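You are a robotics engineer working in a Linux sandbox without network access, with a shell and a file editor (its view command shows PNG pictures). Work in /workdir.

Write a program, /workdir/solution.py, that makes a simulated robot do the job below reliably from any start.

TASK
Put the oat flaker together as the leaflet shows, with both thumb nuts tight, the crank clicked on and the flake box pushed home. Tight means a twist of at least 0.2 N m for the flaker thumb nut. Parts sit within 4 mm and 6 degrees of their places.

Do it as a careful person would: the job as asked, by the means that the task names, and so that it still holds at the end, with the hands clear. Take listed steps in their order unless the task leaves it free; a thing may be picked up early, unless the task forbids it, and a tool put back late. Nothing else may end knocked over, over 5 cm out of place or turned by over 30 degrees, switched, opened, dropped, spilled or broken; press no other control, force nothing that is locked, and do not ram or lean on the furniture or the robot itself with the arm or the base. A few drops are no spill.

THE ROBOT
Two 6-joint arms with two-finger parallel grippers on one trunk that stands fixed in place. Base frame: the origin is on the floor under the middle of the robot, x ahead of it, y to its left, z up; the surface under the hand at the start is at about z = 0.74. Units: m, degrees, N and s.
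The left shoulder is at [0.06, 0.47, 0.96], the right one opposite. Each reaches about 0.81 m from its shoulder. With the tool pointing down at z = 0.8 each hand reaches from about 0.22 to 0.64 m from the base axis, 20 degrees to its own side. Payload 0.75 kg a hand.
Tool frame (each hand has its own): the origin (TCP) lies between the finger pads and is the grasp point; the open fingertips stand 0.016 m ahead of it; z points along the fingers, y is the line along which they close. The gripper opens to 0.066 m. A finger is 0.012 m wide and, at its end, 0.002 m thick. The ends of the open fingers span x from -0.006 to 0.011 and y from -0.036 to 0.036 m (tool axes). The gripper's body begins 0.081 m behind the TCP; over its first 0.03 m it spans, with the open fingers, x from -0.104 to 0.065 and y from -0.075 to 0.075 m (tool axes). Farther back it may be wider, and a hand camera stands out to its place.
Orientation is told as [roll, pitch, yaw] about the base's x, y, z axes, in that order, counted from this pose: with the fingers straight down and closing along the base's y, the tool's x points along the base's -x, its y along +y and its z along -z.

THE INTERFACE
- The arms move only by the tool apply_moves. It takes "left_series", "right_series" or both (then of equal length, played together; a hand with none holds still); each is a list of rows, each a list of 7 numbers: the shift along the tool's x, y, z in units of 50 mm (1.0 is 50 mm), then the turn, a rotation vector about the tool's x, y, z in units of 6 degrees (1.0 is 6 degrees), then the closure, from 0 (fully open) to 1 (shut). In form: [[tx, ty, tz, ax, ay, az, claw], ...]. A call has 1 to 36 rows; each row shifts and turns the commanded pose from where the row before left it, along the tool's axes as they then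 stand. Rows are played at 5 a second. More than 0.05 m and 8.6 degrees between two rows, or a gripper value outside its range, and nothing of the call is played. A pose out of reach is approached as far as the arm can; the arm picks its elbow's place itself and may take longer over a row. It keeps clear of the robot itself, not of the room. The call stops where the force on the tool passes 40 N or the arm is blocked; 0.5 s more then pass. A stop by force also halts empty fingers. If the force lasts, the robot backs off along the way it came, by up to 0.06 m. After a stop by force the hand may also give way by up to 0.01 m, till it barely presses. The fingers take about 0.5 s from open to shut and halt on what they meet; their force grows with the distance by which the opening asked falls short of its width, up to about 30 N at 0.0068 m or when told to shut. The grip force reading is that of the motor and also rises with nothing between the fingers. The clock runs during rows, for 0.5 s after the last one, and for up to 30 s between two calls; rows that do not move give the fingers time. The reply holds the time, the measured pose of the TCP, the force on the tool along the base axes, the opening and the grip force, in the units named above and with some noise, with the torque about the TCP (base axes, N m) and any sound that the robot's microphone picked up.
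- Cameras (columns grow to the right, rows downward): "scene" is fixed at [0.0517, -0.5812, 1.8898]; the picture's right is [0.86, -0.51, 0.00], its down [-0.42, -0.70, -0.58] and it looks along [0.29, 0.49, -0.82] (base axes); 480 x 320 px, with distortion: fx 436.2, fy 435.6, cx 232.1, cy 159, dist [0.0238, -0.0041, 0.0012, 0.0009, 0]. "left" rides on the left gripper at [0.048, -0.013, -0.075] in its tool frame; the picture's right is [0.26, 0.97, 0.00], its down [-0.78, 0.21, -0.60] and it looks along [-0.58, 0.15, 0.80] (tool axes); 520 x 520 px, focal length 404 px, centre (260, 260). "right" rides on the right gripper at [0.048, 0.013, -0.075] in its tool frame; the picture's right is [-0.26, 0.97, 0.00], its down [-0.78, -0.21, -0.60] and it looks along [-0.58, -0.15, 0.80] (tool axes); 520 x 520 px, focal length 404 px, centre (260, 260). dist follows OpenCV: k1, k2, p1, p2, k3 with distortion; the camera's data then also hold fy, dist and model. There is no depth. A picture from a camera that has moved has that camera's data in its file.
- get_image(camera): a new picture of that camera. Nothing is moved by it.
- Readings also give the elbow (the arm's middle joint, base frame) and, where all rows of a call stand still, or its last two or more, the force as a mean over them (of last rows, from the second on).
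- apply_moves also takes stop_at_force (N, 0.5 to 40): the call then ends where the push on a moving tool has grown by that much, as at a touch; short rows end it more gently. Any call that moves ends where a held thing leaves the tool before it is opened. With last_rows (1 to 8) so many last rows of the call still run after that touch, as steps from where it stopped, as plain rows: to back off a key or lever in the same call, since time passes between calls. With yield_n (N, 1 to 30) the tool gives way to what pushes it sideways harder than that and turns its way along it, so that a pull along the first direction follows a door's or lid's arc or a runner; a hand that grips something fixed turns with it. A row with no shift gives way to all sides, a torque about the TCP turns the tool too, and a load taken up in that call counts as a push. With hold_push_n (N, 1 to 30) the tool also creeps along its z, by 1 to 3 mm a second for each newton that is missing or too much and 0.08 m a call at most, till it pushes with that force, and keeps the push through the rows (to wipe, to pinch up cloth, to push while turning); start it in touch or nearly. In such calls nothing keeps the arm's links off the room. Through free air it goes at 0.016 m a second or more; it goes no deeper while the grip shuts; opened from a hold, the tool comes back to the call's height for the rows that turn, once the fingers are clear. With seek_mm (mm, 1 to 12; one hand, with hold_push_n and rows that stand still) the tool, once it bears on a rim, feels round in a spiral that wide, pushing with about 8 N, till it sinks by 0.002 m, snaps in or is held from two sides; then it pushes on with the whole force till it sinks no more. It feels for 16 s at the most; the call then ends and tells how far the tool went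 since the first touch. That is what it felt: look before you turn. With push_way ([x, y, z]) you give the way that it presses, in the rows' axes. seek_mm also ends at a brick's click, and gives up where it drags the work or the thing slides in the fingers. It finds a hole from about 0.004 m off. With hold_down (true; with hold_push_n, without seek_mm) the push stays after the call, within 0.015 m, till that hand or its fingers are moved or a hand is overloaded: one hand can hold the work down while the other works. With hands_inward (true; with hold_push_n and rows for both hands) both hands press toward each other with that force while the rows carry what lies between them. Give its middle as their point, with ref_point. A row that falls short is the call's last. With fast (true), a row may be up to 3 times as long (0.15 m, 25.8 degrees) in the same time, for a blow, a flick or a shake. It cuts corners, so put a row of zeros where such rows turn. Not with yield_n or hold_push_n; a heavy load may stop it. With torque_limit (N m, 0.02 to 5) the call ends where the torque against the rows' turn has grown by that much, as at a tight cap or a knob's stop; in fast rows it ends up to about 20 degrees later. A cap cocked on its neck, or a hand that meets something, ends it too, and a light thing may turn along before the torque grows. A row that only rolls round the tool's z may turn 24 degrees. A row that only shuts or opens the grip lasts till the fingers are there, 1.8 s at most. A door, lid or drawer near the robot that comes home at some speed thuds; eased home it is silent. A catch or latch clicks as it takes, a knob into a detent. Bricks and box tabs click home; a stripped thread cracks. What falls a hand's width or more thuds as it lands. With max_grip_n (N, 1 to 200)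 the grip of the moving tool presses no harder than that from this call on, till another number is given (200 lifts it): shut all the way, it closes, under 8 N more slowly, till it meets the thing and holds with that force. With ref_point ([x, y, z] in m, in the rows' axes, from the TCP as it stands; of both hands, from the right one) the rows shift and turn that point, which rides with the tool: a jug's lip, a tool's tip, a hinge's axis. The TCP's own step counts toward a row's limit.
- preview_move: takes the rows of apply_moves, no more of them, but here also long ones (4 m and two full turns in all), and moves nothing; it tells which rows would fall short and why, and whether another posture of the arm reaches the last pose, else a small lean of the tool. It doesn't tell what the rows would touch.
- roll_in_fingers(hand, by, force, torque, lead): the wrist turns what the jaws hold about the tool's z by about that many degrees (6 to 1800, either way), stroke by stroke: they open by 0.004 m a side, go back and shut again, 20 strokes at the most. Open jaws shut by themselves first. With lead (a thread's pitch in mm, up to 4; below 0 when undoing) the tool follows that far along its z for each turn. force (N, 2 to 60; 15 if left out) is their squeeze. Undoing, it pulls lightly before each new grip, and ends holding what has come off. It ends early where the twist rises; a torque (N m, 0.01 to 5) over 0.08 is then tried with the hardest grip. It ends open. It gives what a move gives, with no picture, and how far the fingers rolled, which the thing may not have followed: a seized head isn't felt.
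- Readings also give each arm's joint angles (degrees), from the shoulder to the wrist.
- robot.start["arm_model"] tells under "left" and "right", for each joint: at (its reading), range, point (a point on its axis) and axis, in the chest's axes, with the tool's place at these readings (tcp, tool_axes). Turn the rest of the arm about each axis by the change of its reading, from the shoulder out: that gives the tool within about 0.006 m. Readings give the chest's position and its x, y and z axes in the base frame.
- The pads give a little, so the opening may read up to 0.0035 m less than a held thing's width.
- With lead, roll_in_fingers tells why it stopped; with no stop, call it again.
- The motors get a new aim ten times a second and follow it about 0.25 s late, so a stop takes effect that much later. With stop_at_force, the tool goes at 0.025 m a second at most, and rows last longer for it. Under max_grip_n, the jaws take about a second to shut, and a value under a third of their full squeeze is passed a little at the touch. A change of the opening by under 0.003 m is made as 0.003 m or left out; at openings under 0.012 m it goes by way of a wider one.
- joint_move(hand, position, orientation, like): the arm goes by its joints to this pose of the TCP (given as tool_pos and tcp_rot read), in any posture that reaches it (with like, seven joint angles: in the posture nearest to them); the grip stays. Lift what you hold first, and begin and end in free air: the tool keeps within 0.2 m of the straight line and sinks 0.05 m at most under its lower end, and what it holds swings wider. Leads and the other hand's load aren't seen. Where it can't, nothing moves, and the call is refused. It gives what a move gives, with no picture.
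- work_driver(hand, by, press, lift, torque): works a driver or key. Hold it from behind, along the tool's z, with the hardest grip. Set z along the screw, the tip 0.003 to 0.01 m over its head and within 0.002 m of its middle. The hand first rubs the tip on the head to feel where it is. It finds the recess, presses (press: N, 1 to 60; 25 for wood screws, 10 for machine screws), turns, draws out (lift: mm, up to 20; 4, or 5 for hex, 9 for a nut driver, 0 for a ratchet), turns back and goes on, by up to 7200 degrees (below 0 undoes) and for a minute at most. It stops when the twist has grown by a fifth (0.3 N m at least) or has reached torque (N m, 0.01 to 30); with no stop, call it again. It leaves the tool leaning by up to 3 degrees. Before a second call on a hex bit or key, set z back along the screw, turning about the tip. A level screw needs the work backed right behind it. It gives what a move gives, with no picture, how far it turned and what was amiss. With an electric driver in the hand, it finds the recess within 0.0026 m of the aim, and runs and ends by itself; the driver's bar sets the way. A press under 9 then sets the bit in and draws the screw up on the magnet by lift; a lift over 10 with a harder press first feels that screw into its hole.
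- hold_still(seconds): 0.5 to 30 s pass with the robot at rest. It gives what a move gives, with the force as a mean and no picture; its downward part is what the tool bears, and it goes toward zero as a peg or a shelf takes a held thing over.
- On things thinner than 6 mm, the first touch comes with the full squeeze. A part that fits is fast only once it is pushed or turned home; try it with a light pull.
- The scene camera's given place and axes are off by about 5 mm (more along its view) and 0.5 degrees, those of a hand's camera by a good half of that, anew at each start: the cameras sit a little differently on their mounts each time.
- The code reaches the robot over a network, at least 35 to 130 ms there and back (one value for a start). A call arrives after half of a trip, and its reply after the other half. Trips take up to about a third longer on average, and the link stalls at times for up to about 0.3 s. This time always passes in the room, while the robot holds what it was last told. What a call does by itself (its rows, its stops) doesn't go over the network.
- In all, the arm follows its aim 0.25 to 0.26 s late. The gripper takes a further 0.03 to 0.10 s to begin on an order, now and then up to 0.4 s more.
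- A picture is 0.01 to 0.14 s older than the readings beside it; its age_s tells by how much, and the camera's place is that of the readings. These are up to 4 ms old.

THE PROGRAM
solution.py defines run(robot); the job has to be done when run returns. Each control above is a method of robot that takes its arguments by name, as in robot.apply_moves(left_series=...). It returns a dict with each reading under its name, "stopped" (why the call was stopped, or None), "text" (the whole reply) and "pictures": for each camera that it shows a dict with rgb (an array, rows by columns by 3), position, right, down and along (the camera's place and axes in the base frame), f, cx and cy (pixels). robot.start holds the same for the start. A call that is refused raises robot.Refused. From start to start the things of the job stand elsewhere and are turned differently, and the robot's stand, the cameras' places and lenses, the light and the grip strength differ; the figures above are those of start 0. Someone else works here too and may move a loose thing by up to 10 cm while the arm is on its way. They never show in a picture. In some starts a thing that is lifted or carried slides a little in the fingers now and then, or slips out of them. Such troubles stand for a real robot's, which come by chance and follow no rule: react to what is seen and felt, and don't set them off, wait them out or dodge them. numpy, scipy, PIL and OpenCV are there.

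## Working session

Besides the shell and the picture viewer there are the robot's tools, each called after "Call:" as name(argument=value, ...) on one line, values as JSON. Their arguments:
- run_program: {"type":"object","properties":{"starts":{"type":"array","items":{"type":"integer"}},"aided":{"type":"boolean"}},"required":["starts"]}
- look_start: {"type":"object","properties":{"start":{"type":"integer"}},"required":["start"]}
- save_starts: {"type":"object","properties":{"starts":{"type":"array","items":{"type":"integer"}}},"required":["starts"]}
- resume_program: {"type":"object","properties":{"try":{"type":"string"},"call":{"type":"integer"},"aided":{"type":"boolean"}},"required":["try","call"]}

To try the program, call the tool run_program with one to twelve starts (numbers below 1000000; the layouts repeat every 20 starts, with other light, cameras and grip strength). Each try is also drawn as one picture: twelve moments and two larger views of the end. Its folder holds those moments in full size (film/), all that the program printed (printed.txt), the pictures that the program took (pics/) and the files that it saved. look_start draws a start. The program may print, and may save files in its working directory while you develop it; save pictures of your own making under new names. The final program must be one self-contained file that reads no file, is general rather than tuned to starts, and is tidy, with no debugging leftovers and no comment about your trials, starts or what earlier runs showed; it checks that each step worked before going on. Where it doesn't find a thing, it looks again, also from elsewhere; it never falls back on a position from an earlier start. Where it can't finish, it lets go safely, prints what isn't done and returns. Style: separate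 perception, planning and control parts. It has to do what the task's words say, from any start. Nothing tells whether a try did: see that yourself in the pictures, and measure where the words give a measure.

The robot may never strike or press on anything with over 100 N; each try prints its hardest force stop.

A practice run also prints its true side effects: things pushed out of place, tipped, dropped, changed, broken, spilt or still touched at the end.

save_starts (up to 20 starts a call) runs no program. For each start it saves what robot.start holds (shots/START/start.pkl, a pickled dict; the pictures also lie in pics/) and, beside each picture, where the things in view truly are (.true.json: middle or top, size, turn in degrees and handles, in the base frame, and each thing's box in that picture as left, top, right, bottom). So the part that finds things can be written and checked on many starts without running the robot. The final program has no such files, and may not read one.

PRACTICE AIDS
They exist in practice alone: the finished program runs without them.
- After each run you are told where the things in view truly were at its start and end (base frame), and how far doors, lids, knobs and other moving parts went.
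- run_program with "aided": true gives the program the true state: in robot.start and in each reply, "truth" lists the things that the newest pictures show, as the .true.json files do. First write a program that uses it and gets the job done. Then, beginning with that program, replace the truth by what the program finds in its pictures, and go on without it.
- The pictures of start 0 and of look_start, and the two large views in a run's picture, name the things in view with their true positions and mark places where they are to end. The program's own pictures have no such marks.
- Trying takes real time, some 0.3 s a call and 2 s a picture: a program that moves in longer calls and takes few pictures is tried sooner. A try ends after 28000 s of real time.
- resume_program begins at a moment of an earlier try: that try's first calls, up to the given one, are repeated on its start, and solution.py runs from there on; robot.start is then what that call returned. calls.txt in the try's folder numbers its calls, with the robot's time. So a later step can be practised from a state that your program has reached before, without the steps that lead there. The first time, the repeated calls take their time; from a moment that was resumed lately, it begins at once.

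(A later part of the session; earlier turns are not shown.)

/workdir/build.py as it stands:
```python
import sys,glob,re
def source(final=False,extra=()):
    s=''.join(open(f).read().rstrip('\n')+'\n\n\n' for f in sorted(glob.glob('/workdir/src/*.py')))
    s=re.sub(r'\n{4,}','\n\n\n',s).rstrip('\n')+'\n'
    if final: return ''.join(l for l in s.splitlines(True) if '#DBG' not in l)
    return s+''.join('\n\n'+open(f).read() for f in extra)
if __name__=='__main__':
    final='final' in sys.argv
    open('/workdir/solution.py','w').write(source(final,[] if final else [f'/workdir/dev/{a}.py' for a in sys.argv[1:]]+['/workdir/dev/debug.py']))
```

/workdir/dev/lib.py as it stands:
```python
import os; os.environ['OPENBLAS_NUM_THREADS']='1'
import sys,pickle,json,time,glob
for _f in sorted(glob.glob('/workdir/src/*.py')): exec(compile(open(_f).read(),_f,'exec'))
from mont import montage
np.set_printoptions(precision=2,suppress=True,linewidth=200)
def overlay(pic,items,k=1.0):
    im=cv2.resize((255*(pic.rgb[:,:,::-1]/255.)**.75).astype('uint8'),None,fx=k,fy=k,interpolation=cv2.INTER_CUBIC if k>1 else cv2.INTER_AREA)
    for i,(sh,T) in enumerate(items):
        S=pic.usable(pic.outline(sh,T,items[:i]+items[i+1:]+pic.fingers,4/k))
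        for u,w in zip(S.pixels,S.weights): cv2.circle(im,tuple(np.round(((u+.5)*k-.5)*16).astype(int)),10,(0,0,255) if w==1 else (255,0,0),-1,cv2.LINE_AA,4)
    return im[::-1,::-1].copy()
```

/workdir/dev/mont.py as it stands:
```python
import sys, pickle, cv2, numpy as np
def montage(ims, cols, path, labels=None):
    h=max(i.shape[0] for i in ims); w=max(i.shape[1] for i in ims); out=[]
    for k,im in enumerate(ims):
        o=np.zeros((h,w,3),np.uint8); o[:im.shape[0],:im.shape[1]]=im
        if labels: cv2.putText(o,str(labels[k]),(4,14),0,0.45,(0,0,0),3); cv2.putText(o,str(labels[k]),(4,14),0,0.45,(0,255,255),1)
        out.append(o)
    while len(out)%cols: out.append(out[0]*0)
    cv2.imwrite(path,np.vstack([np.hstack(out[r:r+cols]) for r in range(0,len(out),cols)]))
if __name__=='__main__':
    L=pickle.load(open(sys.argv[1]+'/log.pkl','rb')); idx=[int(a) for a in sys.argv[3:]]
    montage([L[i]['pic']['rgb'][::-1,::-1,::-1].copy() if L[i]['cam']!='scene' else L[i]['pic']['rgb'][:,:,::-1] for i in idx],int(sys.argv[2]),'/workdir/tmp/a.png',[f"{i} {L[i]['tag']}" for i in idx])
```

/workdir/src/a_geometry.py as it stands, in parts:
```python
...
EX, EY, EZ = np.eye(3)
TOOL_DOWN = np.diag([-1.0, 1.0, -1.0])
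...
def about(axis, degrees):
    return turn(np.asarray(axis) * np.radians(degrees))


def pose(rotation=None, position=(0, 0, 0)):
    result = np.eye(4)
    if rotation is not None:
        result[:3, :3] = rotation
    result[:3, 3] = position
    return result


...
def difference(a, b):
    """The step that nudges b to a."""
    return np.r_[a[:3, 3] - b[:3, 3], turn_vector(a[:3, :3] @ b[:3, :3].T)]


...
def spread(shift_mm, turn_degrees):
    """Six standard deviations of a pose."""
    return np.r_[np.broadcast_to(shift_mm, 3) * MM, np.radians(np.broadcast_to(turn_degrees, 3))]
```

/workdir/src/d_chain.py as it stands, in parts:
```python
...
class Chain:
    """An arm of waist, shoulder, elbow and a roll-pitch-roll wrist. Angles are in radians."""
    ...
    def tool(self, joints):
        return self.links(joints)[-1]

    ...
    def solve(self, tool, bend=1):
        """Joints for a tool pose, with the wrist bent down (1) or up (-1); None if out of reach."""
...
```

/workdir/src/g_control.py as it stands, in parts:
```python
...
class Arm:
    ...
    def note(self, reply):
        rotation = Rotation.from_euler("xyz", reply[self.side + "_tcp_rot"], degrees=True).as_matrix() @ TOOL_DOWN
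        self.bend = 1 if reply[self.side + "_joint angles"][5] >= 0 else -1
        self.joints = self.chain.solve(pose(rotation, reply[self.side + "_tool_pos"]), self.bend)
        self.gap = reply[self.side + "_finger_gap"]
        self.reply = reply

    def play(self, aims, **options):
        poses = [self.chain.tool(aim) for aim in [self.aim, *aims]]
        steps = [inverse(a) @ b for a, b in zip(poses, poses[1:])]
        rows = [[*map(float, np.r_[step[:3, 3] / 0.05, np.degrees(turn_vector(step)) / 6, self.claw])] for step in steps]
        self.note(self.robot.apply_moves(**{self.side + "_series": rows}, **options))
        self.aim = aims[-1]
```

Call:
run_program(starts=[15,9], aided=true)

```text
start 15: the program ran to its end; ended at 175 s after 131 calls; force stops 0; side effects: none; picture: runs/009_start15/film.png
truly, at the start (base frame, m): short-axle roller middle [0.551, -0.14, 0.759], turned -147.0 degrees; long-axle roller middle [0.484, -0.144, 0.759], turned 147.0 degrees; bearing block middle [0.339, 0.341, 0.758], turned -90.0 degrees; bearing block middle [0.338, 0.406, 0.758], turned -90.0 degrees; flaker cover middle [0.433, 0.363, 0.755], turned -90.0 degrees; hopper middle [0.538, 0.352, 0.78], turned 0.0 degrees; flake box middle [0.446, 0.461, 0.77], turned -90.0 degrees; flaker thumb nut middle [0.373, -0.2, 0.757], turned -100.0 degrees; flaker thumb nut middle [0.319, -0.191, 0.757], turned -100.0 degrees; crank middle [0.378, -0.127, 0.755], turned 170.0 degrees; oat flaker frame middle [0.475, 0.13, 0.817], turned -90.0 degrees; flaker parts tray middle [0.438, 0.401, 0.745], turned -90.0 degrees; flaker fittings tray middle [0.437, -0.151, 0.745], turned -100.0 degrees; flaker leaflet middle [0.731, 0.148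, 0.873], turned -86.0 degrees
truly, at the end (base frame, m): short-axle roller middle [0.551, -0.14, 0.759], turned -147.0 degrees; long-axle roller middle [0.484, -0.144, 0.759], turned 147.0 degrees; bearing block middle [0.339, 0.341, 0.758], turned -90.0 degrees; bearing block middle [0.338, 0.406, 0.758], turned -90.0 degrees; flaker cover middle [0.433, 0.363, 0.755], turned -90.0 degrees; hopper middle [0.538, 0.352, 0.78], turned 0.0 degrees; flake box middle [0.446, 0.461, 0.77], turned -90.0 degrees; flaker thumb nut middle [0.373, -0.2, 0.757], turned -100.0 degrees; flaker thumb nut middle [0.319, -0.191, 0.757], turned -100.0 degrees; crank middle [0.378, -0.127, 0.755], turned 170.0 degrees; flaker fittings tray middle [0.437, -0.151, 0.745], turned -100.0 degrees; oat flaker frame middle [0.475, 0.13, 0.817], turned -90.0 degrees; flaker parts tray middle [0.438, 0.401, 0.745], turned -90.0 degrees; flaker leaflet middle [0.731, 0.148, 0.873], turned -86.0 degrees

start 9: the program ran to its end; ended at 178 s after 131 calls; force stops 0; side effects: none; picture: runs/009_start9/film.png
truly, at the start (base frame, m): short-axle roller middle [0.641, -0.31, 0.759], turned -154.0 degrees; long-axle roller middle [0.574, -0.307, 0.759], turned 141.0 degrees; bearing block middle [0.425, 0.156, 0.758], turned -90.0 degrees; bearing block middle [0.425, 0.221, 0.758], turned -90.0 degrees; flaker cover middle [0.52, 0.178, 0.755], turned -90.0 degrees; hopper middle [0.625, 0.165, 0.78], turned 0.0 degrees; flake box middle [0.533, 0.276, 0.77], turned -90.0 degrees; flaker thumb nut middle [0.457, -0.351, 0.757], turned -106.0 degrees; flaker thumb nut middle [0.404, -0.336, 0.757], turned -106.0 degrees; crank middle [0.47, -0.279, 0.755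], turned 164.0 degrees; oat flaker frame middle [0.575, -0.02, 0.817], turned -90.0 degrees; flaker fittings tray middle [0.527, -0.309, 0.745], turned -106.0 degrees; flaker parts tray middle [0.525, 0.216, 0.745], turned -90.0 degrees
truly, at the end (base frame, m): short-axle roller middle [0.641, -0.31, 0.759], turned -154.0 degrees; long-axle roller middle [0.574, -0.307, 0.759], turned 141.0 degrees; bearing block middle [0.425, 0.156, 0.758], turned -90.0 degrees; bearing block middle [0.425, 0.221, 0.758], turned -90.0 degrees; flaker cover middle [0.52, 0.178, 0.755], turned -90.0 degrees; hopper middle [0.625, 0.165, 0.78], turned 0.0 degrees; flake box middle [0.533, 0.276, 0.77], turned -90.0 degrees; flaker thumb nut middle [0.457, -0.351, 0.757], turned -106.0 degrees; flaker thumb nut middle [0.404, -0.336, 0.757], turned -106.0 degrees; crank middle [0.47, -0.279, 0.755], turned 164.0 degrees; oat flaker frame middle [0.575, -0.02, 0.817], turned -90.0 degrees; flaker parts tray middle [0.525, 0.216, 0.745], turned -90.0 degrees; flaker fittings tray middle [0.527, -0.309, 0.745], turned -106.0 degrees; flaker leaflet middle [0.841, -0.002, 0.873], turned -88.0 degrees
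```

```bash
cd /workdir && python - <<'E'
import pickle,numpy as np,glob,cv2
np.set_printoptions(precision=2,suppress=True,linewidth=200)
im=np.full((520,1560,3),255,'uint8')
for k,f in enumerate(sorted(glob.glob('runs/009*/log.pkl'))):
    L=pickle.load(open(f,'rb'))
    for j in range(6):
        o=np.array([130+260*j,130+260*k]); cv2.line(im,tuple(map(int,o+[-120,120])),tuple(map(int,o+[120,-120])),(200,200,200))
        P=np.array([o+np.degrees([l[2][j],-l[3][j]])*55 for l in L if l[0]=='stair']).astype('int32'); cv2.polylines(im,[P],False,(255,0,0),1,cv2.LINE_AA)
        for p in P: cv2.circle(im,tuple(map(int,p)),1,(0,0,255),-1)
    if k==0:
        for l in L[86:116]: print(l[0],l[1],np.degrees(l[2][0]).round(2),np.degrees(l[3]-l[2]))
cv2.imwrite('tmp/a.jpg',im)
E
```

```text
step 67.7 2.1 [ 0.1   0.22 -0.01 -0.13 -0.08 -0.18]
hold 68.8 2.1 [ 0.11  0.19  0.19 -0.1  -0.09 -0.15]
hold 69.8 2.1 [ 0.12  0.16  0.28 -0.1  -0.17 -0.13]
hold 72.4 2.1 [ 0.08  0.29  0.27 -0.07 -0.14 -0.17]
hold 78.9 2.1 [ 0.1   0.38  0.35 -0.1  -0.09 -0.12]
step 79.7 0.0 [0.09 2.15 0.9  0.22 0.49 0.24]
hold 80.7 0.0 [0.07 2.19 0.53 0.26 0.59 0.14]
hold 81.8 0.0 [0.08 2.11 0.6  0.23 0.47 0.16]
hold 84.3 0.0 [0.06 2.01 0.57 0.26 0.36 0.11]
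hold 90.9 0.0 [0.1  1.88 0.31 0.21 0.51 0.18]
step 91.6 -2.1 [0.   2.39 0.6  0.12 0.51 0.3 ]
hold 92.7 -2.1 [-0.    2.41  0.28  0.07  0.54  0.32]
hold 93.8 -2.1 [-0.03  2.37  0.23  0.13  0.58  0.08]
hold 96.3 -2.1 [0.01 2.3  0.16 0.02 0.52 0.1 ]
hold 102.9 -2.1 [0.02 2.11 0.08 0.04 0.43 0.04]
step 103.7 0.0 [ 0.3   0.17  0.01 -0.05 -0.12 -0.05]
hold 104.7 0.0 [ 0.17  0.37 -0.02  0.   -0.   -0.05]
hold 105.8 0.0 [ 0.17  0.46 -0.16  0.04  0.17 -0.07]
hold 108.3 0.0 [ 0.17  0.37  0.13  0.03 -0.02 -0.02]
hold 114.9 0.0 [ 0.14  0.52  0.03  0.09  0.2  -0.06]
step 115.6 0.35 [-0.07  0.45 -0.19  0.13  0.13 -0.19]
hold 116.7 0.35 [-0.08  0.48 -0.2   0.21  0.17 -0.22]
hold 117.7 0.35 [-0.07  0.57 -0.25  0.15  0.22 -0.19]
hold 120.3 0.35 [-0.07  0.51 -0.06  0.16  0.07 -0.26]
hold 126.8 0.35 [-0.02  0.7  -0.14  0.21  0.25 -0.21]
step 127.6 0.0 [0.12 0.94 0.4  0.36 0.25 0.1 ]
hold 128.7 0.0 [0.11 0.99 0.3  0.37 0.29 0.08]
hold 129.9 0.0 [0.11 0.99 0.29 0.37 0.31 0.08]
hold 132.5 0.0 [0.1  1.   0.26 0.37 0.32 0.07]
hold 139.0 0.0 [0.06 0.99 0.27 0.34 0.18 0.04]
```

View /workdir/tmp/a.jpg

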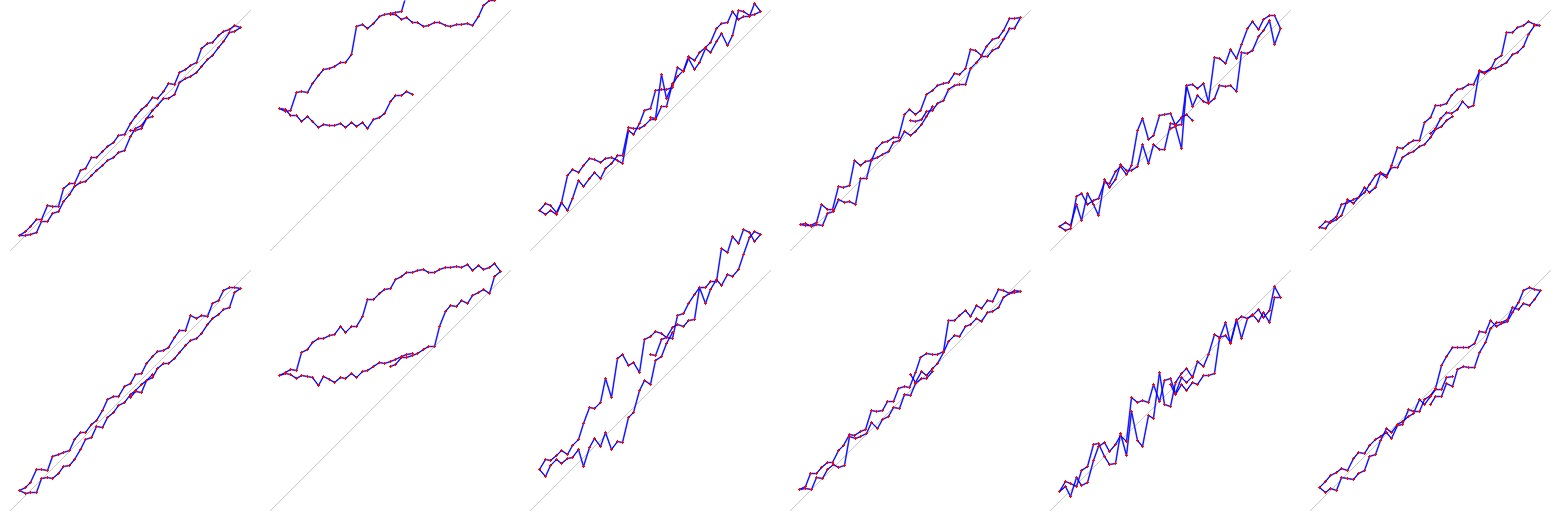

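```bash
cd /workdir
head -c 600 runs/009_start15/calls.txt; cd dev; python - <<'E'
from lib import *
S=pickle.load(open('/workdir/shots/15/start.pkl','rb')); c=Chain(S['arm_model']['right'],S['chest position'])
L=pickle.load(open('/workdir/runs/009_start15/log.pkl','rb')); q0=c.solve(pose(about(EY,-15)@TOOL_DOWN,[.42,-.03,.93]))
for l in L[101:121]: print(l[0],l[1],difference(c.tool(q0+l[3]),c.tool(q0+l[2]))/spread(1,1))
L=pickle.load(open('/workdir/runs/006_start15/log.pkl','rb'))
for l in L[:16]:
    if l['cam']=='right': print(l['r']['right_tool_pos'],l['r']['right_tcp_rot'],l['r']['right_joint angles'],l['pic']['position']*1000,l['pic']['along']*1000)
E
```

```text
1 1.3 s joint_move
2 2.1 s apply_moves
3 2.9 s apply_moves
4 3.7 s apply_moves
5 4.4 s apply_moves
6 5.2 s apply_moves
7 5.9 s apply_moves
8 6.7 s apply_moves
9 7.5 s apply_moves
10 8.4 s apply_moves
11 9.2 s apply_moves
12 9.9 s apply_moves
13 10.7 s apply_moves
14 11.4 s apply_moves
15 12.2 s apply_moves
16 12.9 s apply_moves
17 13.8 s apply_moves
18 14.5 s apply_moves
19 15.3 s apply_moves
20 16.2 s apply_moves
21 17.0 s apply_moves
22 17.8 s apply_moves
23 18.5 s apply_moves
24 19.3 s apply_moves
25 20.0 s apply_moves
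26 20.8 s apply_moves
27 21.6 s apply_moves
28 22.4 s apply_moves
29 23.step 103.7 [-2.    2.   -1.7  -0.1  -0.    0.37]
hold 104.7 [-1.4   1.   -3.5  -0.29  0.2   0.22]
hold 105.8 [-1.5   0.9  -3.8  -0.39  0.3   0.2 ]
hold 108.3 [-1.8   0.6  -4.4  -0.39  0.3   0.2 ]
hold 114.9 [-1.9   0.1  -5.5  -0.58  0.5   0.15]
step 115.6 [ 0.19 -0.21 -3.54 -0.3   0.33  0.08]
hold 116.7 [-0.01 -0.21 -3.84 -0.3   0.43  0.08]
hold 117.7 [ 0.09 -0.31 -4.34 -0.4   0.43  0.05]
hold 120.3 [-0.11 -0.41 -4.84 -0.4   0.43  0.15]
hold 126.8 [-0.81 -0.41 -6.34 -0.59  0.62  0.1 ]
step 127.6 [ -3.6   -1.1  -11.9   -1.07   1.2   -0.07]
hold 128.7 [ -3.4   -1.   -11.9   -1.07   1.2   -0.07]
hold 129.9 [ -3.4   -1.   -11.8   -1.07   1.2   -0.07]
hold 132.5 [ -3.3   -1.   -11.8   -1.07   1.2   -0.07]
hold 139.0 [ -2.7   -0.9  -11.6   -0.97   1.1   -0.05]
step 140.0 [ -3.15  -1.49 -15.03  -1.43   1.38  -0.33]
hold 141.0 [ -2.75  -1.49 -14.93  -1.33   1.38  -0.3 ]
hold 142.1 [ -2.75  -1.49 -14.73  -1.33   1.28  -0.3 ]
hold 144.6 [ -2.45  -1.29 -14.23  -1.24   1.28  -0.28]
hold 151.2 [ -2.15  -0.99 -13.73  -1.14   1.18  -0.25]
[0.5, -0.5059, 1.1942] [3.8, -69.1, -23.6] [5.8, -17.7, 0.0, 107.4, -47.9, 32.5, 53.9] [ 423.5 -464.2 1175.6] [ 843.1 -476.2  249.8]
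[0.4999, -0.5063, 1.1938] [3.3, -69.0, -23.2] [5.8, -17.7, 0.0, 107.4, -47.7, 32.7, 53.6] [ 423.  -464.3 1175.6] [ 843.9 -476.   247.5]
[0.4998, -0.5065, 1.1947] [3.0, -69.2, -23.0] [5.8, -17.8, 0.0, 107.5, -48.3, 32.7, 54.0] [ 423.1 -464.9 1175.7] [ 841.8 -477.2  252.1]
[0.499, -0.5068, 1.1943] [2.5, -69.1, -22.7] [5.8, -17.8, 0.0, 107.4, -48.3, 33.0, 54.0] [ 422.6 -465.1 1175.8] [ 841.5 -479.1  249.6]
[0.4997, -0.506, 1.1947] [3.5, -69.2, -23.3] [5.7, -17.8, 0.0, 107.4, -47.9, 32.5, 53.8] [ 423.2 -464.4 1176.1] [ 843.3 -474.8  251.8]
[0.4996, -0.5061, 1.1947] [3.3, -69.2, -23.1] [5.7, -17.8, 0.0, 107.4, -47.9, 32.5, 53.8] [ 423.  -464.5 1176.1] [ 843.4 -474.6  251.6]
[0.4995, -0.5062, 1.1947] [3.1, -69.2, -22.9] [5.7, -17.8, 0.0, 107.4, -47.9, 32.6, 53.7] [ 422.9 -464.7 1176.1] [ 843.5 -474.5  251.5]
[0.4993, -0.5063, 1.1947] [3.0, -69.2, -22.8] [5.7, -17.8, 0.0, 107.4, -47.9, 32.6, 53.6] [ 422.8 -464.8 1176.1] [ 843.6 -474.4  251.3]
```

```bash
cd /workdir/dev; python - <<'E'
from lib import *
S=pickle.load(open('/workdir/shots/15/start.pkl','rb')); c=Chain(S['arm_model']['right'],S['chest position'])
L=pickle.load(open('/workdir/runs/009_start15/log.pkl','rb')); q0=c.solve(pose(about(EY,-15)@TOOL_DOWN,[.42,-.03,.93]))
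for a,l in zip(L[24:56],L[25:]): print(l[1],np.degrees(l[3]-a[3]),difference(c.tool(q0+l[3]),c.tool(q0+a[3]))/spread(1,1))
E
```

```text
20.8 [-0.07 -0.03  0.02 -0.12 -0.19 -0.03] [ 1.2  -0.1   0.3   0.1  -0.2   0.02]
21.6 [-0.14  0.02 -0.45 -0.05  0.14 -0.09] [ 2.    0.3   2.2   0.2  -0.2  -0.06]
22.4 [-0.02  0.12 -0.19 -0.12 -0.12  0.  ] [ 1.1   0.6   0.    0.1  -0.2   0.02]
23.1 [-0.09 -0.12  0.23 -0.16 -0.3  -0.41] [ 1.2 -0.6  0.1  0.  -0.2  0.4]
23.9 [-0.26  0.07 -0.15  0.08 -0.24 -0.08] [ 2.5  -0.2   0.1   0.3  -0.1  -0.14]
24.6 [-0.05  0.02 -0.2   0.02  0.16 -0.18] [ 0.5  0.   0.9  0.  -0.   0.1]
25.4 [-0.07 -0.08  0.08 -0.34 -0.24 -0.07] [ 1.8 -0.5  0.6  0.  -0.4  0.1]
26.2 [-0.05  0.   -0.27 -0.11  0.08  0.03] [ 1.2   0.2   1.5   0.1  -0.2  -0.08]
27.0 [-0.23  0.06 -0.12  0.02  0.02 -0.24] [ 1.9 -1.   0.1 -0.   0.  -0. ]
27.8 [ 0.02 -0.09  0.21 -0.16 -0.82  0.  ] [ 1.4   1.6  -0.    0.49 -0.5   0.2 ]
28.5 [-0.14  0.09 -0.23 -0.01  0.35 -0.07] [ 1.   -1.2   0.3  -0.2   0.1  -0.14]
29.2 [-0.12 -0.1   0.06 -0.03 -0.1  -0.02] [ 1.1  -0.6   0.7   0.1  -0.1  -0.08]
30.0 [ 0.    0.06 -0.35 -0.1   0.08 -0.12] [ 0.9   0.8   1.4   0.1  -0.2   0.12]
30.8 [-0.14 -0.04 -0.03 -0.07 -0.01 -0.13] [ 1.4 -0.8  0.6  0.  -0.1  0. ]
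31.7 [-0.08 -0.32 -0.01 -0.28 -0.71 -0.04] [ 2.9   1.4   3.6   0.69 -0.8   0.15]
32.4 [-0.11 -0.01 -0.02 -0.08 -0.02  0.  ] [ 1.2 -0.7  0.3  0.  -0.1 -0.1]
33.2 [-0.13 -0.03 -0.32  0.09  0.23 -0.22] [ 1.1  -0.2   1.9   0.1   0.    0.02]
33.9 [-0.2  -0.02 -0.04 -0.07 -0.01 -0.09] [ 1.9 -1.2  0.5  0.  -0.1 -0.1]
34.7 [-0.01 -0.03 -0.24 -0.43 -0.02 -0.34] [ 1.9   0.    1.9  -0.09 -0.5   0.38]
35.4 [-0.14 -0.14 -0.2   0.   -0.38 -0.  ] [ 2.3   1.    2.6   0.59 -0.39 -0.06]
36.2 [-0.07 -0.09  0.08 -0.08 -0.06 -0.05] [ 0.7 -0.6  0.5  0.  -0.1  0. ]
37.0 [-0.08  0.08 -0.61 -0.    0.38 -0.09] [ 1.3   0.3   2.5   0.1  -0.1  -0.08]
37.8 [-0.12 -0.04  0.06 -0.11 -0.22  0.02] [ 1.5  -0.5   0.2   0.1  -0.2  -0.08]
38.8 [ 0.   -0.52  0.05 -0.23 -0.64 -0.32] [ 1.9   1.6   5.3   0.68 -0.8   0.48]
39.6 [-0.2  -0.14 -0.02 -0.02 -0.17 -0.22] [ 2.   -0.7   1.6   0.19 -0.2   0.05]
40.4 [-0.04  0.   -0.06 -0.06  0.16  0.06] [ 0.3  -0.6   0.3  -0.1  -0.   -0.13]
41.1 [-0.23 -0.08  0.05  0.09 -0.1  -0.25] [ 1.6  -1.1   0.5   0.1   0.    0.03]
41.9 [-0.01 -0.04  0.01 -0.45 -0.22 -0.09] [ 1.7  -0.3   0.8  -0.09 -0.5   0.17]
42.6 [-0.09 -0.02 -0.13 -0.04  0.03  0.09] [ 1.   -0.3   0.9   0.1  -0.1  -0.17]
43.4 [-0.32 -0.12 -0.12  0.01 -0.3  -0.17] [ 3.3  -0.8   2.    0.39 -0.3  -0.09]
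44.1 [-0.01 -0.14  0.06 -0.42 -0.03 -0.11] [ 1.2  -0.9   1.4  -0.19 -0.4   0.14]
44.9 [ 0.03 -0.16 -0.11 -0.   -0.06  0.06] [ 0.2   0.8   2.3   0.29 -0.2  -0.01]
```

```bash
cd /workdir && cat > dev/x1.py <<'E'
import pickle
def run(robot):
    log=[]
    a=Arm(robot,'right')
    P=[.42,-.03,.93]; a.note(robot.joint_move(hand='right',position=P,orientation=[0,-15,0])); a.aim=a.chain.solve(pose(about(EY,-15)@TOOL_DOWN,P)); q0=a.aim.copy()
    def rec(tag): log.append((tag,a.reply['t'],a.aim-q0,a.joints-q0,a.reply['right_ft_force']))
    rec('jm')
    for k in range(12): a.play([q0]); rec('zero')
    for j in (0,2,3,4):
        for d in np.r_[np.arange(0,1.2,.05),np.arange(1.2,-.01,-.05)]:
            a.play([q0+np.radians(d)*np.eye(6)[j]]); rec(f's{j}')
    for n in (1,3,6):
        for k in range(6):
            a.play([q0-np.radians([1,2,1,1,1,1])*s for s in (1,2,2)])
            a.play([q0-np.radians([1,2,1,1,1,1])*s for s in np.r_[1,np.linspace(1,0,n+1)[1:]]]); rec(f'r{n}')
    pickle.dump(log,open('log.pkl','wb'))
E
python build.py x1
```

```text
(no output)
```

Call:
run_program(starts=[15], aided=true)

```text
start 15: the program ran to its end; ended at 207 s after 245 calls; force stops 0; side effects: none; picture: runs/010_start15/film.png
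truly, at the start (base frame, m): short-axle roller middle [0.551, -0.14, 0.759], turned -147.0 degrees; long-axle roller middle [0.484, -0.144, 0.759], turned 147.0 degrees; bearing block middle [0.339, 0.341, 0.758], turned -90.0 degrees; bearing block middle [0.338, 0.406, 0.758], turned -90.0 degrees; flaker cover middle [0.433, 0.363, 0.755], turned -90.0 degrees; hopper middle [0.538, 0.352, 0.78], turned 0.0 degrees; flake box middle [0.446, 0.461, 0.77], turned -90.0 degrees; flaker thumb nut middle [0.373, -0.2, 0.757], turned -100.0 degrees; flaker thumb nut middle [0.319, -0.191, 0.757], turned -100.0 degrees; crank middle [0.378, -0.127, 0.755], turned 170.0 degrees; oat flaker frame middle [0.475, 0.13, 0.817], turned -90.0 degrees; flaker parts tray middle [0.438, 0.401, 0.745], turned -90.0 degrees; flaker fittings tray middle [0.437, -0.151, 0.745], turned -100.0 degrees; flaker leaflet middle [0.731, 0.148, 0.873], turned -86.0 degrees
truly, at the end (base frame, m): short-axle roller middle [0.551, -0.14, 0.759], turned -147.0 degrees; long-axle roller middle [0.484, -0.144, 0.759], turned 147.0 degrees; bearing block middle [0.339, 0.341, 0.758], turned -90.0 degrees; bearing block middle [0.338, 0.406, 0.758], turned -90.0 degrees; flaker cover middle [0.433, 0.363, 0.755], turned -90.0 degrees; hopper middle [0.538, 0.352, 0.78], turned 0.0 degrees; flake box middle [0.446, 0.461, 0.77], turned -90.0 degrees; flaker thumb nut middle [0.373, -0.2, 0.757], turned -100.0 degrees; flaker thumb nut middle [0.319, -0.191, 0.757], turned -100.0 degrees; crank middle [0.378, -0.127, 0.755], turned 170.0 degrees; flaker fittings tray middle [0.437, -0.151, 0.745], turned -100.0 degrees; oat flaker frame middle [0.475, 0.13, 0.817], turned -90.0 degrees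; flaker parts tray middle [0.438, 0.401, 0.745], turned -90.0 degrees; flaker leaflet middle [0.731, 0.148, 0.873], turned -86.0 degrees
```

```bash
cd /workdir && python - <<'E'
import pickle,numpy as np,glob,cv2
np.set_printoptions(precision=2,suppress=True,linewidth=250)
L=pickle.load(open(glob.glob('runs/010*/log.pkl')[0],'rb'))
print(np.degrees([l[3] for l in L if l[0]=='zero']).T)
for j in (0,2,3,4): print(j,np.round(np.degrees([l[3][j] for l in L if l[0]==f's{j}'])*100).astype(int), 'others',np.diff(np.degrees([l[3] for l in L if l[0]==f's{j}']),axis=0).std(0))
for n in (1,3,6): A=np.degrees([l[3] for l in L if l[0]==f'r{n}']); print(n,A.mean(0),A.std(0))
E
```

```text
[[-0.01 -0.01 -0.01 -0.01 -0.05 -0.05 -0.07 -0.05 -0.02 -0.02 -0.02 -0.02]
 [ 2.11  2.1   2.09  2.09  2.1   2.09  2.01  1.97  1.96  1.96  1.95  1.95]
 [ 0.22  0.2   0.19  0.16  0.08  0.05  0.18  0.23  0.23  0.22  0.2   0.18]
 [ 0.17  0.17  0.16  0.17  0.17  0.18  0.23  0.14  0.14  0.14  0.14  0.14]
 [ 0.03  0.06  0.09  0.12  0.19  0.22  0.09  0.02  0.04  0.05  0.09  0.1 ]
 [-0.07 -0.08  0.01  0.01 -0.04 -0.05 -0.07 -0.02 -0.   -0.01 -0.01 -0.02]]
0 [ -2  -2  -3   6  19  20  28  27  27  26  30  31  49  49  50  59  71  79  81  96  96  97 100 102 116 117 117 117 119 116 109 100 102 101 101  88  87  73  71  70  59  58  57  43  42  42  26  25  17] others [0.07 0.05 0.08 0.04 0.09 0.05]
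2 [ 47  47  41  88  79 127 131 109 127 116 107 114 118 158 157 167 171 132 122 123 127 196 200 204 206 210 211 217 217 209 208 193 194 178 160 155 147 151 146 146 146 141 137  91  87  83  77  39  35] others [0.01 0.05 0.2  0.04 0.21 0.05]
3 [  6  19  19  19  19  25  25  39  45  45  44  44  40  40  61  61  60  66  60  60 125 124 118 118 118 118 118 127 127 128  91  91  91  91  91  91  91  91  70  70  70  70  70  64  42  42  42  42  42] others [0.02 0.04 0.08 0.13 0.07 0.03]
4 [ -6  -6  -5 -13  -5  -7  -8   4  10  39  43  45  30  33 102 103 103 103 105 105 103 135 121 121 123 123 123 123 125 125 158 162 163 154  83  81  78  81  81  83 103 110  44  49  45  38  38  40  42] others [0.02 0.03 0.1  0.05 0.2  0.04]
1 [-0.01  0.51 -0.36 -0.05  0.13 -0.23] [0.13 0.15 0.33 0.16 0.22 0.18]
3 [-0.15  0.44  0.04 -0.02 -0.02 -0.08] [0.07 0.19 0.34 0.12 0.21 0.19]
6 [-0.09  0.36 -0.06 -0.2   0.1  -0.01] [0.07 0.16 0.21 0.11 0.13 0.08]
```

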